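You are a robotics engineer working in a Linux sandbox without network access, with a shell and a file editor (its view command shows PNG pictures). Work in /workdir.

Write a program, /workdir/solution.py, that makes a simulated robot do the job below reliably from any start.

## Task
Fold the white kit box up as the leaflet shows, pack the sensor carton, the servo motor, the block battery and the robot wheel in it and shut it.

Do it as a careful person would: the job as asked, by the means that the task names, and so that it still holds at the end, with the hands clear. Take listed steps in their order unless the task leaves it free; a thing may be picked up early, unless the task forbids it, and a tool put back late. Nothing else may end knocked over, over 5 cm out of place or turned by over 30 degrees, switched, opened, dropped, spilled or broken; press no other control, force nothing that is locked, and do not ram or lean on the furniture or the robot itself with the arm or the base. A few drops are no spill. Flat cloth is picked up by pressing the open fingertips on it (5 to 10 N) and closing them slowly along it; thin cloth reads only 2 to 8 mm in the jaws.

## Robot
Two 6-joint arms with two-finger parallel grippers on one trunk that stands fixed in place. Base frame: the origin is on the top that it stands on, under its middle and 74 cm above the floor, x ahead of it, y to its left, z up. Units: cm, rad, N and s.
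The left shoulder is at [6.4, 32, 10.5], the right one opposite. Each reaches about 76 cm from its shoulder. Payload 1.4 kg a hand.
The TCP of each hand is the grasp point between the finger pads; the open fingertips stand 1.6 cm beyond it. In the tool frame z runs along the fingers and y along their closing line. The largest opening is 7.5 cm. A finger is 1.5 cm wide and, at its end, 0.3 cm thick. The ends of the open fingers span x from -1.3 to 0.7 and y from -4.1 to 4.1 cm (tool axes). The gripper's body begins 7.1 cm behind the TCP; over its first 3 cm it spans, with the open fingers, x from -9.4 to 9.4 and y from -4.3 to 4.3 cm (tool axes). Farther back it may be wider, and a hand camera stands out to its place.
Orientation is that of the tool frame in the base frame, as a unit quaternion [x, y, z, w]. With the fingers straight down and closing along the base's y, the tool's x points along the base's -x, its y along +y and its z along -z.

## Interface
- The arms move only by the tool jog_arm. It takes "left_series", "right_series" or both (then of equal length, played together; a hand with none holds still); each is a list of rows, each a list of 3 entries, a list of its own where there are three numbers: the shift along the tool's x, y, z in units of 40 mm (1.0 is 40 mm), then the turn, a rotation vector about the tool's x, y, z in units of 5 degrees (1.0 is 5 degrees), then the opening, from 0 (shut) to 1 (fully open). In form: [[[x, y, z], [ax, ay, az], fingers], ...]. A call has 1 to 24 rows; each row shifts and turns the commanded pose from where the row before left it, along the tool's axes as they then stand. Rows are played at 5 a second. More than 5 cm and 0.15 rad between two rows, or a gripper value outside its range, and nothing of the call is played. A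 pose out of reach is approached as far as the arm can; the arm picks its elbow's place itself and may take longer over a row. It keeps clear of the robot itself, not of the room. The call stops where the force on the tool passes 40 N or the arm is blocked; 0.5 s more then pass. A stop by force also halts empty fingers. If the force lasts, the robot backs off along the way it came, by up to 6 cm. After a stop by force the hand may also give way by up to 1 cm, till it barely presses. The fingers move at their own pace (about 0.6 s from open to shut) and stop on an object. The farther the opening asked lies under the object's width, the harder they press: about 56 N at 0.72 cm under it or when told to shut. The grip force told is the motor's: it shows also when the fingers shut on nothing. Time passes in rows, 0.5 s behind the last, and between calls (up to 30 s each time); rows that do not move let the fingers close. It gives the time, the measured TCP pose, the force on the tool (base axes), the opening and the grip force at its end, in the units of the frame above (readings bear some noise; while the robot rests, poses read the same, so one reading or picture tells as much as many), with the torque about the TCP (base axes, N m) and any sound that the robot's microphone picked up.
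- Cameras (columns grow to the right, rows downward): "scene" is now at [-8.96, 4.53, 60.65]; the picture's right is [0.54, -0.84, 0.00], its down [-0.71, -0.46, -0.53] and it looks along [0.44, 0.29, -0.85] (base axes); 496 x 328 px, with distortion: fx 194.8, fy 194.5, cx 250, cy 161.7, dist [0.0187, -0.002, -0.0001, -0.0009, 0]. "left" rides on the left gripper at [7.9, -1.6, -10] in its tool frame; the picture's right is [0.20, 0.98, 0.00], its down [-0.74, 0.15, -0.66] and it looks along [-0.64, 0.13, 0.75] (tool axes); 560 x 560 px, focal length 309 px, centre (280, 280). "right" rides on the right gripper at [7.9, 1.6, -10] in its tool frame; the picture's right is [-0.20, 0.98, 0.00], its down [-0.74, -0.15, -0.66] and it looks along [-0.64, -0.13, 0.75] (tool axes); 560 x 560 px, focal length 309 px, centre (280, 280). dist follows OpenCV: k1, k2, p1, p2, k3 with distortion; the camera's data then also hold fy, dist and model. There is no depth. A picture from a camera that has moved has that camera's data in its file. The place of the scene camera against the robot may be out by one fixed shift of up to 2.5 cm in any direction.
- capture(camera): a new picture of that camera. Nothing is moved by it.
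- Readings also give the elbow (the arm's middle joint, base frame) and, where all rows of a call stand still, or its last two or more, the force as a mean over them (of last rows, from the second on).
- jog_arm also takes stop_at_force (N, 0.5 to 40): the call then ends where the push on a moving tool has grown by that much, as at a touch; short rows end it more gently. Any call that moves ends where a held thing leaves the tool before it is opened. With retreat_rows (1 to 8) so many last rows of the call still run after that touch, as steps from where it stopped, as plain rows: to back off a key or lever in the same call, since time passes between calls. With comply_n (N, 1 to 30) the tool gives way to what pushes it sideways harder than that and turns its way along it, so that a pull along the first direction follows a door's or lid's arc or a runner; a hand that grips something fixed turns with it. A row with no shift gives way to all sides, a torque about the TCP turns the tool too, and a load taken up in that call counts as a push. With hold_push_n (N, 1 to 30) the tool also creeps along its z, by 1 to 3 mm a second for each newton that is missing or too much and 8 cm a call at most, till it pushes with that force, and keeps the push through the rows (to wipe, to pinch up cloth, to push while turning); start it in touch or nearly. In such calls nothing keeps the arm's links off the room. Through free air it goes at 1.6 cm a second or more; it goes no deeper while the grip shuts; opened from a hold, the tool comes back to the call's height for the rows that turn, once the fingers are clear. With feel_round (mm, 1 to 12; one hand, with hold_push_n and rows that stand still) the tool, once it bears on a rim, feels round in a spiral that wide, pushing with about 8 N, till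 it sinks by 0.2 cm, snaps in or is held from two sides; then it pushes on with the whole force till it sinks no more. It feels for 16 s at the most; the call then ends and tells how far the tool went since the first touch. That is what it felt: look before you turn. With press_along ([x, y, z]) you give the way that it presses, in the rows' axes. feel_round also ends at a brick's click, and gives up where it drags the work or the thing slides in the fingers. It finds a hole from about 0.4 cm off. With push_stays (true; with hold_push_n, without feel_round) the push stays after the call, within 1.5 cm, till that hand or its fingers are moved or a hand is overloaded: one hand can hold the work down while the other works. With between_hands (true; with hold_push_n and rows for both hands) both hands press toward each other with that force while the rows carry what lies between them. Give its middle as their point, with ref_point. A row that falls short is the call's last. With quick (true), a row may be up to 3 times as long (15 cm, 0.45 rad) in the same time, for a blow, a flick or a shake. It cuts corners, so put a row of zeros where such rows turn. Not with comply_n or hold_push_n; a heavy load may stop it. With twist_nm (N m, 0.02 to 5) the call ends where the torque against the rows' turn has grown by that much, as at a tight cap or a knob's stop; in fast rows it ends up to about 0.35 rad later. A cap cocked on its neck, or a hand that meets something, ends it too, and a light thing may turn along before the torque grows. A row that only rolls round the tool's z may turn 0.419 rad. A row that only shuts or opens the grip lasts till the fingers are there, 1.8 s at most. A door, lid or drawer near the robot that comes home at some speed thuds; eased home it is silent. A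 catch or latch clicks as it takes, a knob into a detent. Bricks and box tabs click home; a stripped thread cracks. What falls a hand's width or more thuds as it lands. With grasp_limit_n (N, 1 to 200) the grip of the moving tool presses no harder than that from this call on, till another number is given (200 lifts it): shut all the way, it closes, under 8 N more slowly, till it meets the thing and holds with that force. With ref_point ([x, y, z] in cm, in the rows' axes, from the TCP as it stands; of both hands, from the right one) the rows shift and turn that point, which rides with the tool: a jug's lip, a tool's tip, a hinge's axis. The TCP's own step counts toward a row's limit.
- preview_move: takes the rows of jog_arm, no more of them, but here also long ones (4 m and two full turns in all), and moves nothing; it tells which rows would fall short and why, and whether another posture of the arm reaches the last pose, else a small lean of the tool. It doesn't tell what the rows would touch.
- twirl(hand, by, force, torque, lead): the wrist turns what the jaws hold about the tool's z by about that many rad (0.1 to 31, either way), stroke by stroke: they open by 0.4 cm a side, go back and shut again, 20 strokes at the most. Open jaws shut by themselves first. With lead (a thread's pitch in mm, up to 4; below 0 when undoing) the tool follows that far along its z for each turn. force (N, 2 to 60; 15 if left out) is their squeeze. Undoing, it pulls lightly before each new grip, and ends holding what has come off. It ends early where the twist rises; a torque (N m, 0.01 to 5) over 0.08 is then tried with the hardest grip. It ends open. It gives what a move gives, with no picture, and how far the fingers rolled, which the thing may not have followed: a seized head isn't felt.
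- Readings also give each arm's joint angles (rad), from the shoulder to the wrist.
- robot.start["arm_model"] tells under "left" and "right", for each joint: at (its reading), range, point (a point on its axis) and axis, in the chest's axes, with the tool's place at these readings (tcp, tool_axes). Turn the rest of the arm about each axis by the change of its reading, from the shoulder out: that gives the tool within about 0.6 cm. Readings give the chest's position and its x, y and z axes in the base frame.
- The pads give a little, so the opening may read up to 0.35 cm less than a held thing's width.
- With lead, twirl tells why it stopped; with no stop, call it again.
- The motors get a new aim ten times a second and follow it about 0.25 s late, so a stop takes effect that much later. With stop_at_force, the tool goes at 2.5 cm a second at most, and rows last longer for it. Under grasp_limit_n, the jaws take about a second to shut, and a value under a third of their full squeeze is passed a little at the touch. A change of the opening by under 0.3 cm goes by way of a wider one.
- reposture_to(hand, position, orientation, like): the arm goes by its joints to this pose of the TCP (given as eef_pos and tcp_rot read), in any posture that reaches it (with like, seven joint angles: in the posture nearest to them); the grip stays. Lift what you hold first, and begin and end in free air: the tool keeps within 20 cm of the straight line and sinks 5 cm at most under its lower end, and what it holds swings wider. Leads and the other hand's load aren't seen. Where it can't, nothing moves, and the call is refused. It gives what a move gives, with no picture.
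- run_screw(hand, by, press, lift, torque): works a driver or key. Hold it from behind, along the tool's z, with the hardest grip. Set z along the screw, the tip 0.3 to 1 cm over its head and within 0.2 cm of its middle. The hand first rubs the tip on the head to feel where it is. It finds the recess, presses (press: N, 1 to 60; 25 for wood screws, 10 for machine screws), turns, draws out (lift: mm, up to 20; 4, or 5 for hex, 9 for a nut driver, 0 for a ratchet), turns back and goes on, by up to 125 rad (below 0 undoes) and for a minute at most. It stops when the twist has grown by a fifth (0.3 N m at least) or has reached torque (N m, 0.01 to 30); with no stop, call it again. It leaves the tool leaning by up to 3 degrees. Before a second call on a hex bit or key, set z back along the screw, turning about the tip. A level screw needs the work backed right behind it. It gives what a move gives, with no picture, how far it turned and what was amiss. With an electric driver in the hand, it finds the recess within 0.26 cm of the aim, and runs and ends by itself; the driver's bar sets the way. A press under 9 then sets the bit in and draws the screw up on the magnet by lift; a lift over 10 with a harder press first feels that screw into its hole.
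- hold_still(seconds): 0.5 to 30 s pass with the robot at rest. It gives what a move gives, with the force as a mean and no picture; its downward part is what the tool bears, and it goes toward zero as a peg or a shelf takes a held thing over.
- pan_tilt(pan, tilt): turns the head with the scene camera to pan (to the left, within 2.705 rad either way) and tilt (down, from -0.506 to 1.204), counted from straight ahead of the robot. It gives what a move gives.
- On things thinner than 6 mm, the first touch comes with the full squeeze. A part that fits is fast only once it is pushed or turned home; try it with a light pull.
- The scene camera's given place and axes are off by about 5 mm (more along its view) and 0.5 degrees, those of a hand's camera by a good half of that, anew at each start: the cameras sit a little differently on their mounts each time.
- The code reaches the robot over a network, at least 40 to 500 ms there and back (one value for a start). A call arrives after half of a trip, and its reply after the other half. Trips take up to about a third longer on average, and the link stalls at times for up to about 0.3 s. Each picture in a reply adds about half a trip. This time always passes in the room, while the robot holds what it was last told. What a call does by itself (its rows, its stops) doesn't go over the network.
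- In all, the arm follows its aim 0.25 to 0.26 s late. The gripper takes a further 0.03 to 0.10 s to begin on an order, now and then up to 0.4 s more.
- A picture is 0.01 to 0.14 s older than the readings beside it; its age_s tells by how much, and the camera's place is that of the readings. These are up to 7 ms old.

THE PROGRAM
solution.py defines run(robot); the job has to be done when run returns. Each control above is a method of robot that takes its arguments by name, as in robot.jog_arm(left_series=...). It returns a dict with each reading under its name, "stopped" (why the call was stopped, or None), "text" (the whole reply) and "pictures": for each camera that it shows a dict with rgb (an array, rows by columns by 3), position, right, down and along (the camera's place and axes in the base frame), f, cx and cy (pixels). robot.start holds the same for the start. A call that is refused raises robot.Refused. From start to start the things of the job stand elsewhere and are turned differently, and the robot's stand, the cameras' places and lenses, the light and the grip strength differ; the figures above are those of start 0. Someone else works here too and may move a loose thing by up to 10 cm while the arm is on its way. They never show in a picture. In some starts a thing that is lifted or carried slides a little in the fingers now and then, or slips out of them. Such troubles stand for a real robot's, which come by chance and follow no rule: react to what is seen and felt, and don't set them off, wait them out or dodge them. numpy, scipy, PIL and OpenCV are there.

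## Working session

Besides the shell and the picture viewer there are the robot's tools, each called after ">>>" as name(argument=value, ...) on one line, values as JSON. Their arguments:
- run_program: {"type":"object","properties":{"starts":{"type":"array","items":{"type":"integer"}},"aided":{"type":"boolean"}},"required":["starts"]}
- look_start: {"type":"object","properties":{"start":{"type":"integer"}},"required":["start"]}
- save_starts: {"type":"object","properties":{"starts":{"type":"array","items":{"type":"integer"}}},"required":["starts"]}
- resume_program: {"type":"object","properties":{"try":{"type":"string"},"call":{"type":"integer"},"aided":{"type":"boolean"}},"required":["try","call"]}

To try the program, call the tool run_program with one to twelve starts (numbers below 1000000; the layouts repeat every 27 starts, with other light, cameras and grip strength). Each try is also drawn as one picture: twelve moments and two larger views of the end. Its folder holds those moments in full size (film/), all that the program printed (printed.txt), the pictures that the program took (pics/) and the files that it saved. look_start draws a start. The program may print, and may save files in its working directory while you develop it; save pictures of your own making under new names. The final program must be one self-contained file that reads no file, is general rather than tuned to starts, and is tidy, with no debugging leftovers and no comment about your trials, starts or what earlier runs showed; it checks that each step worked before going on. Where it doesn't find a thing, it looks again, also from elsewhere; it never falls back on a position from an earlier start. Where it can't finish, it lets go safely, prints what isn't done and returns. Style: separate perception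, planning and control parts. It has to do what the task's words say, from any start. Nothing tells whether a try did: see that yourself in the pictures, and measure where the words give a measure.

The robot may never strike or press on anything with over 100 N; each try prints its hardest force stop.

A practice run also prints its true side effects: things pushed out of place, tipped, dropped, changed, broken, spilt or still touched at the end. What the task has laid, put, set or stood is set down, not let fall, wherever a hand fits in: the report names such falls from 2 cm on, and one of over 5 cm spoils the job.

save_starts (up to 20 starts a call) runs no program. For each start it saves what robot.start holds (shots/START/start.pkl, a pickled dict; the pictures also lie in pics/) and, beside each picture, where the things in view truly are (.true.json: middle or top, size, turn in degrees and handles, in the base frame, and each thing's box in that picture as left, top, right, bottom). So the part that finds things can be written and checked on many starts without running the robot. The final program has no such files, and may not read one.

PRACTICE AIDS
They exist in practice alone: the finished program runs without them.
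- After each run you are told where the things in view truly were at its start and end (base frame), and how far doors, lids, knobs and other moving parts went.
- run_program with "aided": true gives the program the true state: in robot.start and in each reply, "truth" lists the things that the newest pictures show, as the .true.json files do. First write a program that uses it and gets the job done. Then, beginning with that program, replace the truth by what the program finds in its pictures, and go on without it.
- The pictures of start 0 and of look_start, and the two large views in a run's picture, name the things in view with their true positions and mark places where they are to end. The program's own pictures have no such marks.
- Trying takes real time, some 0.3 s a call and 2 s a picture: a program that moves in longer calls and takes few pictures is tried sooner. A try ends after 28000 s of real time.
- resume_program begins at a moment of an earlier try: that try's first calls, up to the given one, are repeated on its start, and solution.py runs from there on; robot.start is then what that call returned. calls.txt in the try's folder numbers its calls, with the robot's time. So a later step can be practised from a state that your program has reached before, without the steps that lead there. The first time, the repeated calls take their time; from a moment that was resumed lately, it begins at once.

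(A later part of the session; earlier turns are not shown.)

```bash
cd /workdir; cat > tools/rolls.py <<'E'
import glob,re,sys
for f in sorted(sum((glob.glob('runs/%s_*/out.txt'%r) for r in sys.argv[1:]),[])):
    L=open(f).read().split('\n'); idx=[i for i,l in enumerate(L) if l.startswith('==')]+[len(L)]
    for a,b in zip(idx,idx[1:]):
        if 'FrontRoll' not in L[a]: continue
        seg=L[a:b]; r=[l for l in seg if l.startswith('ready')]
        if not r: continue
        opt=re.search(r'\[(.*?)\]',r[0]).group(1); sh=[l for l in seg if l.startswith('shut')]; tops=[re.sub(r' +',' ',l.split('F[')[0].split('[')[1]) for l in seg if l.startswith('top')]
        ea=[re.sub(r' +',' ',l.split('F[')[0].split('[')[1]) for l in seg if l.startswith('eased')]
        box=re.findall(r'box \[([-\d.]+), ([-\d.]+).*?\] ([-\d]+)',' '.join(L[:a+4]))[-1]
        print(f[5:17].replace('_start','/'),box,opt,'| shut',sh and re.sub(r' +',' ',sh[0].split('F[')[0].split('[')[1]+re.search(r'w\S+',sh[0]).group(0)),'| tops',len(tops),tops[:1],ea[:1],'BL' if any('BLOCK' in l for l in seg) else '','->',L[b][3:18] if b<len(L) else '')
E
python3 tools/rolls.py 04? 050 054 | tr -d "'" | cut -c1-170
```

```text
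040/12/ (30.0, -16.5, 59) 1.3 r 1 0 20 -30 | shut  6.3 -0. 2.3] w0.83 | tops 0 [] []  -> move front wall
040/12/ (28.4, -18.0, 50) 1.3 r 1 2 20 -15 | shut 6.4 1.8 1.8] w0.83 | tops 0 [] []  -> FrontRoll front
040/12/ (28.5, -18.1, 50) 1.3 r 1 2 20 -15 | shut 6.3 1.7 1.8] w0.83 | tops 0 [] []  -> FrontRoll front
040/12/ (28.7, -18.3, 49) 1.3 r 1 2 20 -15 | shut 6.4 1.8 1.9] w0.81 | tops 0 [] []  -> FrontRoll front
040/12/ (28.8, -18.5, 49) 1.2 r 1 2 20 -15 | shut 6.3 1.6 1.8] w0.80 | tops 0 [] []  -> FrontRoll front
040/12/ (29.0, -18.7, 49) 1.1 r 1 2 20 -15 | shut 6.4 1.8 1.8] w0.84 | tops 0 [] []  -> FrontRoll front
040/12/ (29.1, -18.8, 49) 1.0 r 1 2 20 -15 | shut 6.4 1.8 1.7] w0.81 | tops 0 [] []  -> FrontRoll front
040/12/ (29.2, -18.9, 48) 1.0 r 1 2 20 -15 | shut 6.3 1.9 1.8] w0.83 | tops 0 [] []  -> 
040/23/ (30.2, -3.8, 120) 1.4 l -1 0 28 30 | shut  8. -1.2 5.4] w0.02 | tops 0 [] []  -> move front wall
040/5/o (29.6, -16.6, 59) 1.0 r 1 0 20 -40 | shut [] | tops 0 [] [] BL -> move front wall
040/6/o (32.1, -7.2, 59) 1.3 r 1 0 20 -30 | shut [] | tops 0 [] [] BL -> move front wall
041/10/ (26.4, -18.0, -180) 1.7 l 1 2 20 15 | shut 6.1 2.4 2.4] w0.86 | tops 2 [ 6.7 -9.6 7.8] ] [6.1 2.8 2.9] ] BL -> FrontRoll front
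041/10/ (25.0, -18.4, 179) 1.6 l -1 2 28 0 | shut 5. 2.7 5.2] w3.14 | tops 0 [] []  -> FrontRoll front
041/10/ (25.0, -18.3, 180) 1.6 l -1 2 28 0 | shut 6.1 2.3 2.2] w0.87 | tops 3 [ 7.3 -6.1 5.3] ] [6.4 2.2 2. ] ]  -> FrontRoll front
041/10/ (24.1, -18.1, -180) 1.9 l 1 2 28 15 | shut 5. 1.5 5.2] w3.26 | tops 0 [] []  -> FrontRoll front
041/10/ (24.1, -18.0, -180) 1.8 l -1 0 28 0 | shut 6.7 0. 1.5] w0.81 | tops 1 [ 7.2 -8.6 5.8] ] [6.5 0.6 1.8] ] BL -> FrontRoll front
041/10/ (40.1, 22.4, 141) 2.2 l -1 0 28 15 | shut  6.3 -0. 2.3] w0.00 | tops 0 [] []  -> FrontRoll front
041/10/ (40.1, 22.4, 141) 2.1 l -1 0 20 15 | shut 6.4 0. 2.2] w0.06 | tops 0 [] []  -> FrontRoll front
041/10/ (40.1, 22.4, 141) 2.1 l -1 0 20 15 | shut 6.2 0.1 2.3] w0.00 | tops 0 [] []  -> EdgeLift (wing
041/12/ (20.4, -14.6, -160) 1.3 l 1 -2 28 -15 | shut  6.5 -2. 2.4] w0.83 | tops 3 [ 7.4 -7.5 5.7] ] [ 6.5 -1.7 2.6] ]  -> FrontRoll front
041/12/ (18.5, -14.6, -161) 1.5 l -1 -2 20 -15 | shut  5.6 -1.3 4.5] w3.00 | tops 0 [] []  -> move front wall
041/12/ (20.1, -18.2, -161) 2.0 l -1 0 28 0 | shut 6.3 0.2 2.7] w0.85 | tops 1 [ 7.3 -7.3 5.7] ] [6.9 0.7 2.8] ] BL -> FrontRoll front
041/12/ (18.6, -18.9, -163) 1.7 l -1 0 28 0 | shut 5.2 0.2 4.1] w3.98 | tops 0 [] [] BL -> move front wall
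041/23/ (26.1, -25.6, 180) 2.2 l 1 2 28 15 | shut 5.8 2. 3.8] w1.61 | tops 0 [] []  -> FrontRoll front
041/23/ (27.6, -23.6, 172) 2.2 l 1 2 28 15 | shut 6.5 1.5 3.2] w0.02 | tops 0 [] []  -> FrontRoll front
041/23/ (27.5, -23.7, 173) 2.2 l 1 2 28 15 | shut 6.5 1.4 3.3] w0.00 | tops 0 [] []  -> FrontRoll front
041/23/ (27.5, -23.8, 173) 2.2 l 1 2 28 15 | shut 6.5 1.5 3.3] w0.00 | tops 0 [] []  -> FrontRoll front
041/23/ (27.5, -23.8, 173) 1.4 l -1 0 28 30 | shut  8.6 -0.5 2.1] w4.44 | tops 0 [] []  -> FrontRoll front
041/23/ (27.5, -23.8, 174) 1.4 l -1 0 28 30 | shut  8.8 -0.5 2. ] w4.40 | tops 0 [] []  -> FrontRoll front
041/23/ (27.4, -24.0, 173) 1.4 l -1 0 28 30 | shut  6.3 -0.1 3.2] w0.51 | tops 0 [] []  -> FrontRoll front
041/23/ (27.4, -24.1, 173) 1.4 l -1 0 28 30 | shut  5. -0.3 6.1] w3.33 | tops 0 [] []  -> EdgeLift (wing
041/4/o (21.7, -17.9, -169) 2.0 l 1 0 28 0 | shut  6.4 -0.4 2.1] w0.82 | tops 0 [] [] BL -> FrontRoll front
041/4/o (21.7, -18.2, -169) 2.0 l 1 0 28 0 | shut  6.4 -0.4 2.5] w0.95 | tops 0 [] [] BL -> FrontRoll front
041/4/o (21.9, -19.6, -169) 2.1 l 1 0 28 0 | shut  5.1 -0.6 5.5] w3.38 | tops 0 [] []  -> FrontRoll front
041/4/o (21.9, -19.6, -169) 2.1 l 1 0 28 0 | shut  6.5 -0.5 2. ] w0.84 | tops 1 [ 7.6 -6.8 6.9] ] [6.2 0.3 2.1] ] BL -> FrontRoll front
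041/4/o (21.3, -20.0, -167) 2.1 l 1 0 28 0 | shut  5.6 -0.9 4.3] w2.49 | tops 0 [] []  -> FrontRoll front
041/4/o (21.3, -20.1, -167) 2.1 l 1 0 28 0 | shut  6.5 -0.4 2.2] w0.81 | tops 0 [] [] BL -> EdgeLift (wing
041/5/o (21.4, -16.3, -171) 2.3 l 1 2 28 0 | shut 5.5 1.7 4.8] w2.00 | tops 0 [] []  -> FrontRoll front
041/5/o (21.4, -16.3, -171) 2.0 l 1 0 28 0 | shut  6.2 -0.2 2. ] w1.00 | tops 3 [ 7.4 -6.8 5.8] ] [6.5 0.6 2.1] ]  -> FrontRoll front
041/5/o (19.0, -16.1, -173) 1.5 l 1 0 28 0 | shut  6.6 -0.2 1.8] w0.81 | tops 3 [ 7.5 -7.6 5.8] ] [6.6 0.1 1.9] ]  -> FrontRoll front
041/5/o (18.0, -16.3, -173) 1.5 l 1 0 28 0 | shut  5.3 -0.2 4.5] w3.12 | tops 0 [] []  -> FrontRoll front
041/5/o (18.0, -16.3, -173) 1.5 l 1 0 28 0 | shut 6.2 0.1 1.8] w0.86 | tops 3 [ 7.3 -8.1 5.3] ] [6.5 0.2 1.8] ]  -> FrontRoll front
041/5/o (18.0, -15.5, -173) 1.5 l 1 0 28 0 | shut  5.2 -0.1 4. ] w3.04 | tops 0 [] []  -> move front wall
041/5/o (22.1, -20.1, -171) 2.0 l 1 0 28 0 | shut  6.2 -0. 2.7] w0.85 | tops 2 [ 7.2 -7. 6.4] ] [6.5 0.5 2.5] ]  -> EdgeLift (wing
041/6/o (27.1, -6.2, 170) 1.4 l -1 0 28 15 | shut 6.3 0.3 2.8] w0.87 | tops 1 [ 7.2 -5.8 5.7] ] [ 6.1 -0.2 2.5] ]  -> EdgeLift (wing
043/5/o (29.9, -12.3, -161) 1.8 l 1 0 28 0 | shut  4.9 -0.5 5.1] w3.10 | tops 0 [] []  -> FrontRoll front
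043/5/o (29.9, -12.3, -161) 1.7 l 1 0 28 0 | shut  5.2 -0.4 4.5] w2.83 | tops 0 [] []  -> FrontRoll front
043/5/o (29.9, -12.3, -161) 1.7 l 1 0 20 0 | shut  8.4 -0.3 2.6] w0.42 | tops 0 [] []  -> FrontRoll front
043/5/o (29.9, -12.3, -161) 1.4 l 1 2 28 15 | shut 7.2 1.1 3.1] w4.66 | tops 0 [] []  -> FrontRoll front
043/5/o (30.0, -12.4, -161) 1.6 l 1 0 28 0 | shut  4.8 -0.5 5.9] w3.61 | tops 0 [] []  -> FrontRoll front
043/5/o (30.0, -12.4, -161) 1.6 l 1 0 20 0 | shut  6.3 -0.1 2.3] w0.97 | tops 2 [ 7.4 -5.5 6.7] ] [6.5 0.2 2.8] ]  -> move (wing, 1
045/55/ (22.5, -9.7, -158) 0.9 l -1 -2 28 0 | shut  6.3 -2. 2.4] w0.82 | tops 3 [8. 7.8 8.1] ] [ 6.4 -1.8 4. ] ]  -> EdgeLift (wing
045/57/ (29.6, -20.4, 160) 0.7 l -1 2 28 15 | shut 6.2 2.3 2.3] w0.86 | tops 1 [ 6.6 -5.1 5.8] ] [6.3 1.9 2. ] ]  -> EdgeLift (wing
045/65/ (28.7, 12.0, 8) 1.1 r 1 0 28 0 | shut  6.5 -0.8 4.7] w1.23 | tops 1 [6.7 4.9 5.9] ] [5.2 1.2 5.1] ]  -> move front wall
045/65/ (28.7, 7.9, -31) 1.0 r -1 0 40 0 | shut 6.4 0.2 2. ] w0.81 | tops 3 [6.2 8.3 8.4] ] [ 6.4 -1. 3.6] ]  -> EdgeLift (wing
045/75/ (31.3, -2.5, 110) 0.8 l -1 0 20 30 | shut 6.3 0.3 2.6] w0.81 | tops 1 [ 5.4 -4. 5.7] ] [ 6.3 -0.1 2.4] ]  -> 
046/103 (27.6, -22.1, -179) 0.4 l -1 2 28 15 | shut 6.2 2.1 2.7] w0.87 | tops 1 [ 7.5 -4.9 5.6] ] [6.3 1.9 2.4] ]  -> EdgeLift (wing
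046/106 (18.2, -2.5, 31) 1.4 r 1 0 28 0 | shut  5.9 -0.5 3.8] w1.54 | tops 1 [7. 5.1 5.7] ] [6.3 0.1 2.1] ]  -> move (wing, 1
046/107 (29.0, -1.6, 132) 1.0 l -1 0 28 15 | shut  5.6 -0.3 5.3] w0.00 | tops 0 [] []  -> move front wall
046/107 (21.9, -12.8, -170) 1.1 l 1 0 28 0 | shut  6.3 -0.1 2.6] w0.81 | tops 0 [] [] BL -> move front wall
046/107 (29.0, -11.4, 152) 1.5 l -1 0 40 0 | shut 6.2 0.3 3.4] w0.83 | tops 3 [ 6.3 -4.5 5.1] ] [ 6.4 -0.2 2.4] ]  -> FrontRoll front
046/107 (29.3, -10.8, 152) 1.4 l -1 0 40 0 | shut 6.1 0.4 3.3] w0.85 | tops 3 [ 6.2 -4.5 5.1] ] [ 6.4 -0.2 2.3] ]  -> FrontRoll front
046/107 (29.5, -10.2, 153) 1.3 l -1 0 40 0 | shut 6.2 0.4 1.9] w0.82 | tops 3 [ 6. -4.3 5. ] ] [6.2 0.2 1.7] ]  -> FrontRoll front
046/107 (29.7, -9.2, 152) 1.3 l -1 0 40 0 | shut 6.5 0.3 2.1] w0.80 | tops 3 [ 6.1 -4.1 5.2] ] [ 6.1 -0.1 1.9] ]  -> FrontRoll front
046/107 (29.9, -8.7, 153) 1.3 l -1 0 33 0 | shut 6.4 0.5 1.9] w0.85 | tops 3 [ 6. -4.3 5.1] ] [ 6.1 -0.1 1.9] ]  -> 
046/81/ (28.4, 6.0, 29) 1.4 r 1 0 28 0 | shut [] | tops 0 [] [] BL -> move front wall
046/81/ (27.9, -4.8, 150) 1.6 l -1 0 40 0 | shut 6. 2.2 3.3] w0.89 | tops 2 [ 6.8 -5.1 5.7] ] [6.2 1.7 0.6] ]  -> move (wing, 1
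046/84/ (29.0, -20.2, 159) 0.6 l -1 0 28 15 | shut 6.3 0.2 1.8] w0.89 | tops 1 [ 6.5 -4.6 5.6] ] [6.3 0.2 1.6] ]  -> EdgeLift (wing
046/86/ (27.9, -20.1, 169) 0.9 l -1 0 28 15 | shut  6. -0.1 3.9] w1.54 | tops 1 [ 7.6 -5.1 5.5] ] [ 5.8 -0.3 3.3] ]  -> EdgeLift (wing
046/88/ (29.8, 1.2, -32) 1.0 r 1 0 28 0 | shut 6.1 0.2 2.8] w0.89 | tops 1 [ 7. -7.4 5.8] ] [6. 0.1 2.9] ]  -> EdgeLift (wing
046/95/ (27.2, 10.3, 11) 0.9 r 1 0 28 0 | shut  6.4 -0.4 2.6] w0.87 | tops 1 [6.7 5.2 6.2] ] [6.3 0. 2.3] ]  -> EdgeLift (wing
046/95/ (26.7, -18.6, -139) 0.6 l -1 -2 40 -15 | shut  6.3 -3.3 2.2] w0.86 | tops 3 [4.2 4.8 5.4] ] [ 5.9 -1.8 3.3] ]  -> move lid t1893 
046/95/ (25.6, 6.1, -11) 0.9 r -1 -2 40 -15 | shut [] | tops 0 [] [] BL -> move front wall
046/97/ (27.1, -18.0, -150) 1.3 l -1 0 28 0 | shut 6.3 0. 1.9] w0.85 | tops 0 [] [] BL -> FrontRoll front
046/97/ (27.3, -18.5, -152) 1.4 l -1 0 40 15 | shut  6.2 -0.1 1.1] w0.84 | tops 1 [5. 2.4 6.6] ] [] BL -> FrontRoll front
046/97/ (27.3, -18.7, -156) 1.6 l 1 0 40 0 | shut  6.3 -0.1 1.3] w0.85 | tops 1 [4.7 1.9 5.3] ] [] BL -> FrontRoll front
046/97/ (28.3, -19.1, -154) 1.4 l 1 0 40 -15 | shut  6.3 -0.2 0.8] w0.86 | tops 1 [4.6 1.8 5.3] ] [] BL -> FrontRoll front
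046/97/ (29.1, -19.6, -152) 1.3 l -1 0 40 0 | shut  6.3 -0.2 0.7] w0.84 | tops 0 [] [] BL -> move front wall
046/97/ (30.5, -18.4, -160) 1.3 l 1 0 40 0 | shut 6.2 0.4 0.9] w0.80 | tops 1 [ 7.4 -6. 6.2] ] [6. 0.3 2.9] ]  -> EdgeLift (wing
046/98/ (31.3, -5.2, -168) 0.8 l -1 0 28 0 | shut 6.1 0. 4.7] w0.96 | tops 0 [] [] BL -> EarFold (back 
046/99/ (25.9, 3.3, -2) 0.5 r 1 0 28 0 | shut  5.9 -0.1 3. ] w1.72 | tops 0 [] []  -> move front wall
046/99/ (25.9, 3.2, -2) 0.2 r 1 0 40 0 | shut  6. -0.1 4.6] w1.11 | tops 1 [6.7 5.1 5.7] ] [5.9 0.1 2.7] ]  -> EdgeLift (wing
050/108 (23.4, 9.8, -11) 0.4 r 1 0 28 0 | shut  6.3 -0. 2.2] w0.83 | tops 2 [ 8. -7.2 7.8] ] [6.2 0.2 4.1] ]  -> EdgeLift flap t
050/109 (19.8, 14.2, -9) 0.2 r 1 2 28 0 | shut 6.2 1.7 4.7] w1.03 | tops 0 [] [] BL -> move front wall
050/109 (19.8, 15.8, -9) 0.4 r 1 0 40 0 | shut [] | tops 0 [] [] BL -> move front wall
050/109 (20.2, -11.8, -158) 0.7 l -1 -2 40 -15 | shut  5.3 -1.7 5.5] w0.02 | tops 0 [] []  -> FrontRoll front
050/109 (20.3, -12.0, -159) 0.6 l -1 0 40 -15 | shut 5.8 0.3 5.6] w0.01 | tops 0 [] []  -> FrontRoll front
050/109 (20.3, -12.1, -159) 0.6 l -1 -2 40 -15 | shut  5.8 -1.8 5.6] w0.00 | tops 0 [] []  -> FrontRoll front
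050/109 (20.4, -12.0, -159) 0.5 l -1 -2 40 0 | shut  4.5 -1.8 4.4] w0.38 | tops 0 [] []  -> Square (side,
050/109 (21.6, -11.4, -163) 0.7 l -1 -2 40 0 | shut  4.5 -1.8 4.5] w0.35 | tops 0 [] []  -> 
050/111 (23.1, -17.8, 180) 0.6 l -1 0 28 0 | shut 6.1 0. 2.8] w1.00 | tops 1 [ 6.7 -4.8 5.9] ] [ 6.2 -0.1 2.3] ]  -> EdgeLift (wing
050/112 (27.4, -17.7, -149) 1.3 l -1 0 28 0 | shut 6.2 0.3 4.7] w1.03 | tops 3 [4.6 6.3 5.6] ] [6. 0.4 4. ] ]  -> move front wall
050/112 (32.7, -10.1, -169) 0.8 l -1 0 40 0 | shut 6.4 0.3 1.1] w0.83 | tops 1 [4.8 5.7 5.8] ] [6. 0. 1.3] ]  -> move (wing, 1
050/113 (19.5, -16.2, 178) 0.7 l 1 0 28 0 | shut  5.1 -0.3 5.4] w0.00 | tops 0 [] []  -> Square (side,
050/113 (20.0, -14.3, -162) 0.3 l -1 -2 28 -15 | shut  6.1 -1.3 3.6] w1.48 | tops 1 [7.1 7.4 5.9] ] [ 6.3 -1.7 3. ] ]  -> EdgeLift (wing
050/115 (26.1, 13.2, -22) 0.9 r 1 0 28 0 | shut  6.2 -0.2 2.7] w0.82 | tops 1 [7.5 5.1 5.6] ] [6. 0.1 2.5] ]  -> EdgeLift (wing
050/119 (32.6, 7.5, -31) 1.5 r 1 0 20 0 | shut  6.3 -0. 2.7] w0.86 | tops 1 [ 4.6 -5.2 5.6] ] [6.1 0.1 2.7] ]  -> EdgeLift flap t
050/121 (19.0, -16.2, -161) 0.4 l -1 -2 28 -15 | shut  5.7 -1.6 4.4] w1.74 | tops 0 [] []  -> move front wall
050/121 (19.1, 7.1, -22) 0.7 r 1 2 40 0 | shut 6.3 2.3 2.3] w0.00 | tops 0 [] []  -> Square (side,
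050/121 (19.1, 7.1, -22) 0.6 r 1 2 40 0 | shut 6.3 2.4 2.3] w0.01 | tops 0 [] []  -> Square (side,
050/121 (19.1, 7.0, -22) 0.5 r 1 2 40 15 | shut 5.9 2.4 2.4] w0.00 | tops 0 [] []  -> Square (side,
050/121 (18.9, 7.2, -22) 0.4 r 1 2 40 0 | shut 6.4 2.3 2.3] w0.01 | tops 0 [] []  -> move front wall
050/121 (18.9, 7.1, -22) 0.4 r 1 2 40 15 | shut 6. 2.5 2.4] w0.00 | tops 0 [] []  -> FrontRoll front
050/124 (26.7, -14.1, -160) 1.0 l -1 0 28 0 | shut 6. 0.1 3.8] w1.57 | tops 1 [ 7.6 -4.9 5.7] ] [ 6. -0. 2.9] ]  -> EdgeLift (wing
050/129 (31.2, -8.1, -180) 0.7 l -1 0 28 0 | shut 6.2 0.1 3. ] w1.04 | tops 1 [4.9 2.5 5.4] ] [ 6.2 -0. 2.8] ]  -> EdgeLift (wing
050/133 (14.3, -10.0, 100) 0.3 r -1 -2 20 -15 | shut  6.3 -1.4 2.6] w0.87 | tops 1 [4.8 5.1 5.9] ] [ 6.6 -1.4 3. ] ]  -> move (wing, 1
054/137 (25.0, -14.0, 171) 0.9 l -1 0 28 0 | shut 6.5 0.2 2.4] w0.82 | tops 2 [ 6.5 -5. 5.6] ] [6.1 0. 2.5] ]  -> move (wing, 1
054/141 (24.4, -16.5, -161) 0.6 l -1 -2 28 0 | shut  4.5 -1.6 5.1] w0.02 | tops 0 [] []  -> Square (side,
054/141 (25.0, -16.5, -161) 1.0 l -1 0 28 0 | shut  6.5 -0.2 0.7] w0.84 | tops 1 [ 7.6 -4.9 6.3] ] [6.4 0.3 1.8] ]  -> EdgeLift (wing
054/143 (23.3, 13.9, -10) 0.2 r 1 2 28 0 | shut 6.2 2.1 1.7] w0.82 | tops 2 [ 7.1 -7.4 5.8] ] [6.4 2.1 3.1] ]  -> EdgeLift (wing
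054/147 (28.3, -20.2, 159) 0.9 l -1 0 28 15 | shut [] | tops 0 [] [] BL -> move front wall
054/147 (18.5, -18.1, -151) 1.1 l -1 0 40 0 | shut  5.5 -0.4 1.6] w0.83 | tops 3 [3.5 6.8 5.3] ] [ 5.8 -0.9 4.1] ]  -> move front wall
054/147 (18.5, -16.5, -151) 1.1 l -1 0 40 0 | shut  6. -0.1 1.9] w0.86 | tops 3 [5.5 3.8 7.5] ] [4.9 0. 4.3] ]  -> FrontRoll front
054/147 (19.7, -18.7, -155) 0.9 l -1 0 40 0 | shut  6.1 -0.2 1.8] w0.83 | tops 3 [3.8 6.7 5.1] ] [ 5.6 -0.7 4.2] ]  -> move front wall
054/147 (18.5, -16.6, -151) 1.1 l -1 0 40 0 | shut  6.3 -0.1 2. ] w0.80 | tops 3 [3.9 5.7 6.9] ] [ 4.9 -0.7 4.3] ]  -> move front wall
054/147 (20.7, -18.7, -154) 0.6 l -1 0 40 0 | shut  6.1 -0. 2. ] w0.82 | tops 0 [] []  -> FrontRoll front
054/147 (20.5, -18.2, -154) 0.7 l -1 0 40 0 | shut  6.1 -0. 2.2] w0.82 | tops 3 [4.4 5.1 7.2] ] [ 4.9 -1.1 4.1] ]  -> move front wall
054/148 (20.8, 5.6, -12) 0.3 r 1 0 28 -15 | shut [] | tops 0 [] [] BL -> move front wall
054/148 (21.1, 6.5, -12) 0.3 r 1 2 28 0 | shut 6.4 1.9 1.7] w0.81 | tops 1 [ 7.6 -7.6 7.5] ] [6.2 2.3 3.1] ]  -> EdgeLift flap t
054/149 (18.5, 12.6, -20) 0.6 r 1 2 28 15 | shut 6.6 2.2 1.7] w0.80 | tops 3 [ 6.8 -7.9 5.8] ] [6.7 1.1 4.3] ]  -> move front wall
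054/149 (16.6, 14.5, -29) 0.8 r 1 0 33 0 | shut 6.5 0.2 1.8] w0.82 | tops 1 [ 3.9 -7. 4.9] ] [5.3 0.8 4.3] ] BL -> move front wall
054/149 (16.9, 15.5, -21) 0.5 r -1 2 40 15 | shut 6.4 2. 1.8] w0.82 | tops 1 [ 5.1 -3.8 5.5] ] [6.3 2.2 2.4] ]  -> EdgeLift (wing
054/152 (33.4, -8.9, -167) 1.1 l -1 0 28 15 | shut  5.6 -0. 2.3] w0.89 | tops 1 [4.9 4.6 5.5] ] [6.7 0.1 2.5] ]  -> EdgeLift (wing
054/153 (22.0, 11.5, -12) 0.8 r -1 -2 28 0 | shut  6.4 -1.9 1.4] w0.83 | tops 1 [6.8 4.9 5.9] ] [ 6.3 -2. 1.7] ]  -> EdgeLift (wing
054/154 (28.4, 2.4, -30) 0.8 r 1 2 28 0 | shut 6.1 1.9 2. ] w0.81 | tops 3 [ 7.5 -7.3 9.7] ] [7.3 1.9 4.1] ]  -> move front wall
054/154 (28.2, 3.3, -23) 0.5 r 1 0 40 0 | shut 5.7 0.3 1.9] w0.83 | tops 1 [ 7.2 -7.9 8.4] ] [] BL -> move front wall
054/154 (20.3, -7.7, -150) 0.4 l -1 -2 40 -15 | shut  6.2 -2.1 1.9] w0.84 | tops 3 [6.8 7.6 5.8] ] [ 6.4 -0.6 4.5] ]  -> FrontRoll front
054/154 (20.0, -10.1, -155) 0.2 l -1 -2 40 -15 | shut  6.3 -1.9 2.1] w0.85 | tops 3 [7.2 7.6 8.1] ] [ 6.9 -1.2 4.3] ]  -> EdgeLift (wing
054/157 (21.4, -13.7, 100) 0.3 l -1 2 20 30 | shut 7.3 1.4 4.9] w0.01 | tops 0 [] []  -> FrontRoll front
054/157 (21.4, -13.7, 100) 0.2 l -1 0 33 30 | shut [] | tops 0 [] [] BL -> move (back ear
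054/157 (30.3, -15.6, -123) 0.5 l 1 -2 40 -15 | shut  5.6 -1.8 5.3] w0.00 | tops 0 [] []  -> FrontRoll front
054/157 (30.5, -15.6, -123) 0.6 l 1 -2 40 -15 | shut  6.7 -2.4 0.8] w0.65 | tops 1 [3.9 6.1 6.9] ] [ 7.2 -3.3 1. ] ]  -> Square (side,
054/158 (27.7, -21.8, 161) 0.6 l -1 2 28 15 | shut 4.5 1.6 2. ] w0.89 | tops 3 [ 6.7 -4.8 5.9] ] [6.7 2.1 2. ] ]  -> move front wall
054/158 (18.2, -17.6, -149) 1.3 l -1 0 40 0 | shut  6.6 -0.1 1.9] w0.81 | tops 1 [4.7 5.1 6.4] ] [ 5.7 -0.1 2.8] ]  -> move front wall
054/158 (28.1, -11.7, 151) 1.1 l -1 0 40 0 | shut  6.2 -0.1 1.6] w0.87 | tops 3 [ 6.8 -3.7 5.9] ] [6.3 0.2 1.8] ]  -> move (wing, 1
```

```bash
cd /workdir; python3 - <<'E'
import sys; sys.path.insert(0,'tools')
from ed import *
p='src/c_shapes.py'
sub(p,'''        return self.follow_up(FrontLatch, hand, *option[:2])''','''        return self.follow_up(FrontLatch, hand, option[0])''')
sub(p,'''    def __init__(self, angles, hand, blades, v, across=0):''','''    def __init__(self, angles, hand, blades, v=0, across=0):''')
sub(p,'''        self.options = [(abs(blades * lean - across) / 80 + (lean > 20) / 4, (blades, v, blades * lean)) for lean in (-40, -30, -15, 0, 15, 28)]

    @staticmethod
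    def pinch(blades, v, across):
        return Stop([HALF_LENGTH - 0.36, v, 2.2], hanging(blades * Y, across * Y), 0.0)
''','''        pinches = {option: self.pinch(*option).place[2] - 2.2 for option in itertools.product([blades], (-4, -2, 0, 2, 4), (-40, -30, -15, 0, 15, 30, 40))}
        self.options = [(abs(option[1] - v) / 10 + abs(option[2] - across) / 80 + higher / 3, option) for option, higher in pinches.items() if higher < 1]

    @staticmethod
    def pinch(blades, v, across):
        """The fingers reach down as far as their sloping backs stay off the side."""
        lowest = WALL - (HALF_WIDTH - 0.8 - blades * v) * np.tan(np.radians(43 - blades * across))
        return Stop([HALF_LENGTH - 0.36, v, max(lowest, 2.2)], hanging(blades * Y, across * Y), 0.0)
''')
E
grep -n "^HALF_LENGTH\|HALF_WIDTH.*=" src/a_geometry.py | head -3
cat > /tmp/t20.py <<'E'
import sys; sys.argv=[sys.argv[0]]+sys.argv[1:]; sys.path.insert(0,'/workdir/tools')
from dry import *
MODE=sys.argv[1]
if MODE=='A':
    old=FrontLatch.__init__
    def init(s,angles,hand,blades,v=0,across=0): old(s,angles,hand,blades,v,across); s.options=[o for o in s.options if o[1][1]==v]
    FrontLatch.__init__=init; FrontRoll.sequel=lambda s,h,o: s.follow_up(FrontLatch,h,*o[:2])
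def one(l):
    d=Dry(l,1); d.scan_room(); E=d.estimate
    E.angles.update({**dict.fromkeys(WALLS,87),**dict.fromkeys(FRONT_EARS+BACK_EARS,88),'inner wall':16,'wall top':2})
    t=FrontRoll(E.angles,'front wall'); m=Moves(E,d.room); out=[]; t0=time.time()
    for node in itertools.islice(m.promising([t]),14):
        w=d.planner.worth_at([t],m.poses[node]); out.append((w[0] if w else -9,tuple((m.poses[node]*[1,1,57.3]).round().astype(int).tolist())))
    return 'L%d %.0fs n%d best %s'%(l,time.time()-t0,sum(w>-9 for w,_ in out),' '.join('%.1f%s'%o for o in sorted(out)[::-1][:2]))
import multiprocessing as mp
print('\n'.join(mp.Pool(2).map(one,[int(a) for a in sys.argv[2:]],1)))
E
time python3 /tmp/t20.py A 0 3 9 12 14 19 22 23; time python3 /tmp/t20.py B 0 3 9 12 14 19 22 23
```

```text
172:HALF_WIDTH, HALF_LENGTH, WALL = 8.15, 6.66, 4.69multiprocessing.pool.RemoteTraceback: 
"""
Traceback (most recent call last):
  File "/tmp/t20.py", line 9, in one
    d=Dry(l,1); d.scan_room(); E=d.estimate
  File "/workdir/tools/dry.py", line 17, in __init__
    s.R=R=ROOMS[layout]; robot=type('R',(),dict(start=dict(R['start'],time=0)))(); Job.__init__(s,robot); s.arms=FakeArms(robot,s.estimate); s.out=[]; s.rng=np.random.default_rng(seed); s.t0=time.process_time()
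          ~~~~~^^^^^^^^
KeyError: 14
"""

The above exception was the direct cause of the following exception:

Traceback (most recent call last):
  File "/tmp/t20.py", line 16, in <module>
    print('\n'.join(mp.Pool(2).map(one,[int(a) for a in sys.argv[2:]],1)))
                    ~~~~~~~~~~~~~~^^^^^^^^^^^^^^^^^^^^^^^^^^^^^^^^^^^^^^
KeyError: 14

real	0m7.884s
user	0m12.942s
sys	0m0.752s
multiprocessing.pool.RemoteTraceback: 
"""
Traceback (most recent call last):
  File "/tmp/t20.py", line 9, in one
    d=Dry(l,1); d.scan_room(); E=d.estimate
  File "/workdir/tools/dry.py", line 17, in __init__
    s.R=R=ROOMS[layout]; robot=type('R',(),dict(start=dict(R['start'],time=0)))(); Job.__init__(s,robot); s.arms=FakeArms(robot,s.estimate); s.out=[]; s.rng=np.random.default_rng(seed); s.t0=time.process_time()
          ~~~~~^^^^^^^^
KeyError: 14
"""

The above exception was the direct cause of the following exception:

Traceback (most recent call last):
  File "/tmp/t20.py", line 16, in <module>
    print('\n'.join(mp.Pool(2).map(one,[int(a) for a in sys.argv[2:]],1)))
                    ~~~~~~~~~~~~~~^^^^^^^^^^^^^^^^^^^^^^^^^^^^^^^^^^^^^^
KeyError: 14

real	0m8.150s
user	0m13.194s
sys	0m0.920s
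```

```bash
cd /workdir; ls tools; cat > /tmp/t21.py <<'E'
import sys; sys.path.insert(0,'/workdir/tools')
from dry import *
print(sorted(ROOMS)); R=ROOMS[0]; print({k:(v if k not in('start',) else list(v)[:3]) for k,v in R.items()})
E
python3 /tmp/t21.py | cut -c1-900;  time python3 /tmp/t20.py A 0 3 9 12 19 22 23 2>&1 | tail -8; time python3 /tmp/t20.py B 0 3 9 12 19 22 23 2>&1 | tail -8
```

```text
ba.py
brief.py
calls.py
dry.py
ed.py
fits.py
keep.py
lag.py
latch.py
lib.py
lid.sh
logs.py
map.py
mont.py
o.sh
rect.py
relook.py
resume.py
roll.py
rolls.py
rooms.pkl
rooms.py
scan.py
selfcol.py
showfit.py
src.py
tips.py
[0, 1, 2, 3, 4, 5, 6, 7, 8, 9, 10, 11, 12, 13, 15, 19, 20, 21, 22, 23, 25]
{'edges': array([[ 1. ,  0. , 38.5],
       [-1. , -0. , 41.5],
       [ 0. ,  1. , 39.5],
       [-0. , -1. , 84.5]]), 'kinds': ['wall', 'floor', 'bench', 'wall'], 'box': array([24.58, 19.14,  0.2 ]), 'tray': array([23.65, 53.77,  0.97]), 'leaflet': array([[-13.72,  13.67,   0.  ],
       [ -9.94,  55.5 ,   0.  ],
       [-19.55,  56.37,  26.5 ],
       [-23.33,  14.54,  26.5 ],
       [-32.94,  15.41,   0.  ],
       [-29.16,  57.24,   0.  ]]), 'parts': {'sensor carton': ([23.0, 60.2, 1.3], 58.0), 'servo motor': ([30.1, 55.0, 1.4], 49.0), 'block battery': ([24.9, 47.9, 1.3], 60.0), 'robot wheel': ([18.0, 52.9, 1.3], 54.0)}, 'start': ['stopped', 'text', 'time']}
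L0 1s n0 best -9.0(30, -2, 340) -9.0(28, 14, 60)
L3 1s n0 best -9.0(30, -14, 350) -9.0(28, -10, 20)
L9 1s n0 best -9.0(22, -14, 320) -9.0(20, -12, 340)
L12 1s n0 best -9.0(30, -8, 20) -9.0(30, -14, 340)
L19 1s n0 best -9.0(30, 2, 340) -9.0(28, 4, 300)
L22 1s n0 best -9.0(30, -14, 10) -9.0(30, -24, 340)
L23 1s n0 best -9.0(30, -4, 20) -9.0(30, -14, 340)
L0 2s n2 best -0.2(24, 6, 240) -0.5(24, -6, 120)
L3 1s n0 best -9.0(30, -14, 350) -9.0(28, -10, 20)
L9 1s n0 best -9.0(22, -14, 320) -9.0(20, -12, 340)
L12 1s n0 best -9.0(30, -8, 20) -9.0(30, -14, 340)
L19 1s n1 best -0.2(24, 6, 240) -9.0(30, 2, 340)
L22 2s n0 best -9.0(30, -14, 10) -9.0(30, -24, 340)
L23 1s n0 best -9.0(30, -4, 20) -9.0(30, -14, 340)
real	0m8.103s
user	0m12.947s
sys	0m1.010s

real	0m8.096s
user	0m13.404s
sys	0m0.978s
```

```bash
cd /workdir; cat tools/rooms.py | head -30; cat > /tmp/t22.py <<'E'
import sys; sys.path.insert(0,'/workdir/tools')
from dry import *
MODE=sys.argv[1]
if MODE=='A':
    old=FrontLatch.__init__
    def init(s,angles,hand,blades,v=0,across=0): old(s,angles,hand,blades,v,across); s.options=[o for o in s.options if o[1][1]==v]
    FrontLatch.__init__=init; FrontRoll.sequel=lambda s,h,o: s.follow_up(FrontLatch,h,*o[:2])
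if MODE=='N': FrontRoll.sequel=None
d=Dry(0,1); d.scan_room(); E=d.estimate; d.room.solids={}; E.x[:36]=0
E.angles.update({**dict.fromkeys(WALLS,87),**dict.fromkeys(FRONT_EARS+BACK_EARS,88),'inner wall':16,'wall top':2})
t=FrontRoll(E.angles,'front wall'); d.planner.lenience=1
XS=range(18,33,2); YS=range(-22,13,4); HS=range(30,180,20)
def one(h):
    rows=[]
    for x in XS[::-1]:
        ws=[d.planner.worth_at([t],np.array([x,y,np.radians(h)])) for y in YS]
        rows.append(''.join('%d'%np.clip((w[0]+1.7)/.33,0,9) if w else '.' for w in ws))
    return ['%-9d'%h]+rows
import multiprocessing as mp
R=mp.Pool(2).map(one,HS,1)
for i,x in enumerate([0]+list(XS[::-1])): print('%2d'%x,'  '.join(r[i] for r in R))
E
for m in N A B; do echo $m; python3 /tmp/t22.py $m; done
```

```text
import sys; sys.path.insert(0,'/workdir/tools')
from scan import *
def one(run):
    views,T=scans(run); views=views[:7]
    for v in views: hide_robot(v,[])
    edges=table_edges(views); kinds=[beyond(e,edges,views) for e in edges]; box,bs=find_box(views,{k:0. for k in HINGES},edges); tray,ts=find_tray(views,edges)
    for v in views: v.hide(set_at(np.vstack([p.outline for p in PANELS.values()])@np.eye(2,3),box))
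    L,s=find_leaflet(views,edges,np.array([0*X,*map(shoulder,HANDS),box*[1,1,0],tray*[1,1,0]]))
    log=pickle.load(open(run+'/log.pkl','rb'))
    for n,k,r in log[:60]:
        for t in r.get('truth',[]): T.setdefault(t['name'],t)
    return int(run.split('start')[1])%27,dict(edges=edges,kinds=kinds,box=box,tray=tray,leaflet=L,parts={n:(T[n]['centre'],T[n].get('yaw',0)) for n in PARTS if n in T},start={k:v for k,v in log[0][2].items() if k not in('pictures','truth')})
import multiprocessing as mp,os
R=pickle.load(open('/workdir/tools/rooms.pkl','rb')) if os.path.exists('/workdir/tools/rooms.pkl') else {}
todo={int(r.split('start')[1])%27:r for g in sys.argv[1:] for r in sorted(glob.glob('/workdir/runs/'+g)) if os.path.exists(r+'/log.pkl')}
for k,v in mp.Pool(2).map(one,[r for k,r in todo.items() if k not in R]): R[k]=v; print(k,v['kinds'],v['box'].round(1),v['tray'].round(1),v['leaflet'].mean(0).round(),len(v['parts']))
pickle.dump(R,open('/workdir/tools/rooms.pkl','wb')); print(sorted(R))
N
 0 30         50         70         90         110        130        150        170      
32 ..0122111  124444442  355777644  256667764  .66666666  366666664  22345553.  .........
30 ..1122211  044444444  455777754  356666765  .66666655  36666665.  1222453..  .........
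28 .01222221  003444444  456777765  456666765  166666655  46556653.  .0..13...  .........
26 ..0222322  ..2234444  545777775  666666754  477776541  4445573..  .........  .........
24 ...233433  ..0336655  0.4777776  566666644  5777764..  333454...  .........  .........
22 ...335533  ...444766  ..0577777  566666544  5577763..  10.244...  .........  .........
20 ...235443  ...444776  ...357766  543355431  445675...  ....1....  .........  .........
18 ...244444  ....34743  ...046544  4553453..  334454...  .........  .........  .........
A
 0 30         50         70         90         110        130        150        170      
32 .........  .........  .........  ...232...  .445553..  3665555..  .0244430.  .........
30 .........  .0.......  .........  1...3....  .343.....  254422...  ..12.0...  .........
28 .........  .........  .........  1........  .332.....  143222...  .........  .........
26 ....00...  ..0......  .........  3........  .442.....  100211...  .........  .........
24 ...011...  ...0.....  ...3.....  2........  .431.....  ...011...  .........  .........
22 ...1233..  ...1.....  ...1.....  .2.......  ..11.....  ....1....  .........  .........
20 ...02432.  ...2212..  ....3....  .1.......  ..11.....  .........  .........  .........
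18 ...03322.  ....125..  ....1....  .........  ...0.....  .........  .........  .........
B
 0 30         50         70         90         110        130        150        170      
32 .........  .........  .........  0.0443...  .445653..  3666554..  .1345542.  .........
30 .........  .1.......  .........  1...3....  .443.....  255543...  ..22121..  .........
28 .........  ..0......  .........  2........  .432.....  243234...  .....0...  .........
26 ....00...  ..0......  .........  3........  .443.....  201335...  .........  .........
24 ...011...  ...0.....  ...4.....  2........  .442.....  .00132...  .........  .........
22 ...1233..  ...1.....  ...2.....  23.......  ..32.....  ....20...  .........  .........
20 ...02432.  ...2214..  ....3....  .1.......  ..11.....  .........  .........  .........
18 ...03322.  ....125..  ....2....  .........  ..00.....  .........  .........  .........
```

```bash
cd /workdir; python3 - <<'E'
import sys; sys.path.insert(0,'tools')
from ed import *
p='src/c_shapes.py'
cut(p,"        ways = [(level(yaw + half), sway) for half","    else:\n        spots, point = list(",'''        ways = [(level(yaw + half), sway, lean - 6 * (not half)) for half in (0, 180) for yaw in (-60, -45, -25, 0, 25, 45, 60)
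                for sway in (-42, -22, 0, 22, 42) for lean in (45, 34)]
        point = np.array([-0.5, 0, TIP_Z]) - np.outer([1.05 / abs(way[0]) for way, *_ in ways], [0.73, 0, 0.68])
        axes = [turn(way, np.radians(sway)) @ hanging(way, lean * way) for way, sway, lean in ways]
        costs = [abs(sway) / 70 + 1 - abs(way[0]) + (lean < 35) / 5 for way, sway, lean in ways]
''')
E
sed -n 78,94p src/c_shapes.py; for m in A B; do echo $m; python3 /tmp/t22.py $m; done
```

```text
        spots, point = [(HALF_LENGTH - 0.3, name[1] * v, WALL + CARD) for v in (5.8, 6.8)], fingertip(0, 0)
        axes = [hanging(level(yaw), lean) for lean in [a * X + b * name[1] * Y for a in (0, 12, 24) for b in (8, 16, 25, 35, 43)] for yaw in range(0, 360, 30)]
        costs = [0.4 * abs(a[0, 1]) + abs(a[0, 2]) for a in axes]
    elif name == 'wall top':
        spots = [(HALF_LENGTH - 0.55, v, WALL + 0.5) for v in (-6.2, -5, -3.5, 3.5, 5, 6.2)]
        ways = [(level(yaw + half), sway, lean - 6 * (not half)) for half in (0, 180) for yaw in (-60, -45, -25, 0, 25, 45, 60)
                for sway in (-42, -22, 0, 22, 42) for lean in (45, 34)]
        point = np.array([-0.5, 0, TIP_Z]) - np.outer([1.05 / abs(way[0]) for way, *_ in ways], [0.73, 0, 0.68])
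        axes = [turn(way, np.radians(sway)) @ hanging(way, lean * way) for way, sway, lean in ways]
        costs = [abs(sway) / 70 + 1 - abs(way[0]) + (lean < 35) / 5 for way, sway, lean in ways]
    else:
        spots, point = list(itertools.product(*HOLD_SPOTS[name], [CARD])), fingertip(0, 0)
        tilts = [0 * X] + [size * level(way) for size in (15, 30, 42) for way in range(0, 360, 30)]
        axes = [hanging(level(yaw), lean) for lean in tilts for yaw in range(0, 360, 45)]
        costs = [0.8 * (1 + a[2, 2]) for a in axes]
    return np.repeat(spots, len(axes), 0), np.tile(axes, (len(spots), 1, 1)), np.resize(point, (len(spots) * len(axes), 3)), np.tile(costs, len(spots))

A
 0 30         50         70         90         110        130        150        170      
32 .........  .........  .1.......  .22332...  .455553..  36555554.  01344431.  .........
30 ...00....  .2.......  223......  122.3....  .444452..  3555432..  .022330..  .........
28 ..000....  ..111....  2240.....  223221...  .44543...  2543321..  .....1...  .........
26 ...0111..  ..000....  2230.....  3333.....  044632...  122323...  .........  .........
24 ...12130.  ...1033..  ..030....  24320....  245532...  ...211...  .........  .........
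22 ...22432.  ...2224..  ...331...  24441....  2.453....  ....10...  .........  .........
20 ...12432.  ...2225..  ...033...  .2112....  ..123....  .........  .........  .........
18 ...13332.  ....125..  ....13...  .101.....  ..122....  .........  .........  .........
B
 0 30         50         70         90         110        130        150        170      
32 .........  .........  132......  033444...  .455654..  36666553.  01345542.  .........
30 ...00....  .211.....  2333.....  144332...  .445453..  3655543..  .022342..  .........
28 ...00....  ..121....  2344.....  244422...  .44533...  2543341..  ....01...  .........
26 ...0011..  ..00011..  3235.....  3544.....  045632...  222435...  .........  .........
24 ...11131.  ...1033..  ..244....  24442....  245632...  ..1232...  .........  .........
22 ...22441.  ...2224..  ...354...  24441....  20553....  ...022...  .........  .........
20 ...12432.  ...2325..  ...034...  .2112....  ..133....  .........  .........  .........
18 ...12332.  ....125..  ....23...  .220.....  ..112....  .........  .........  .........
```

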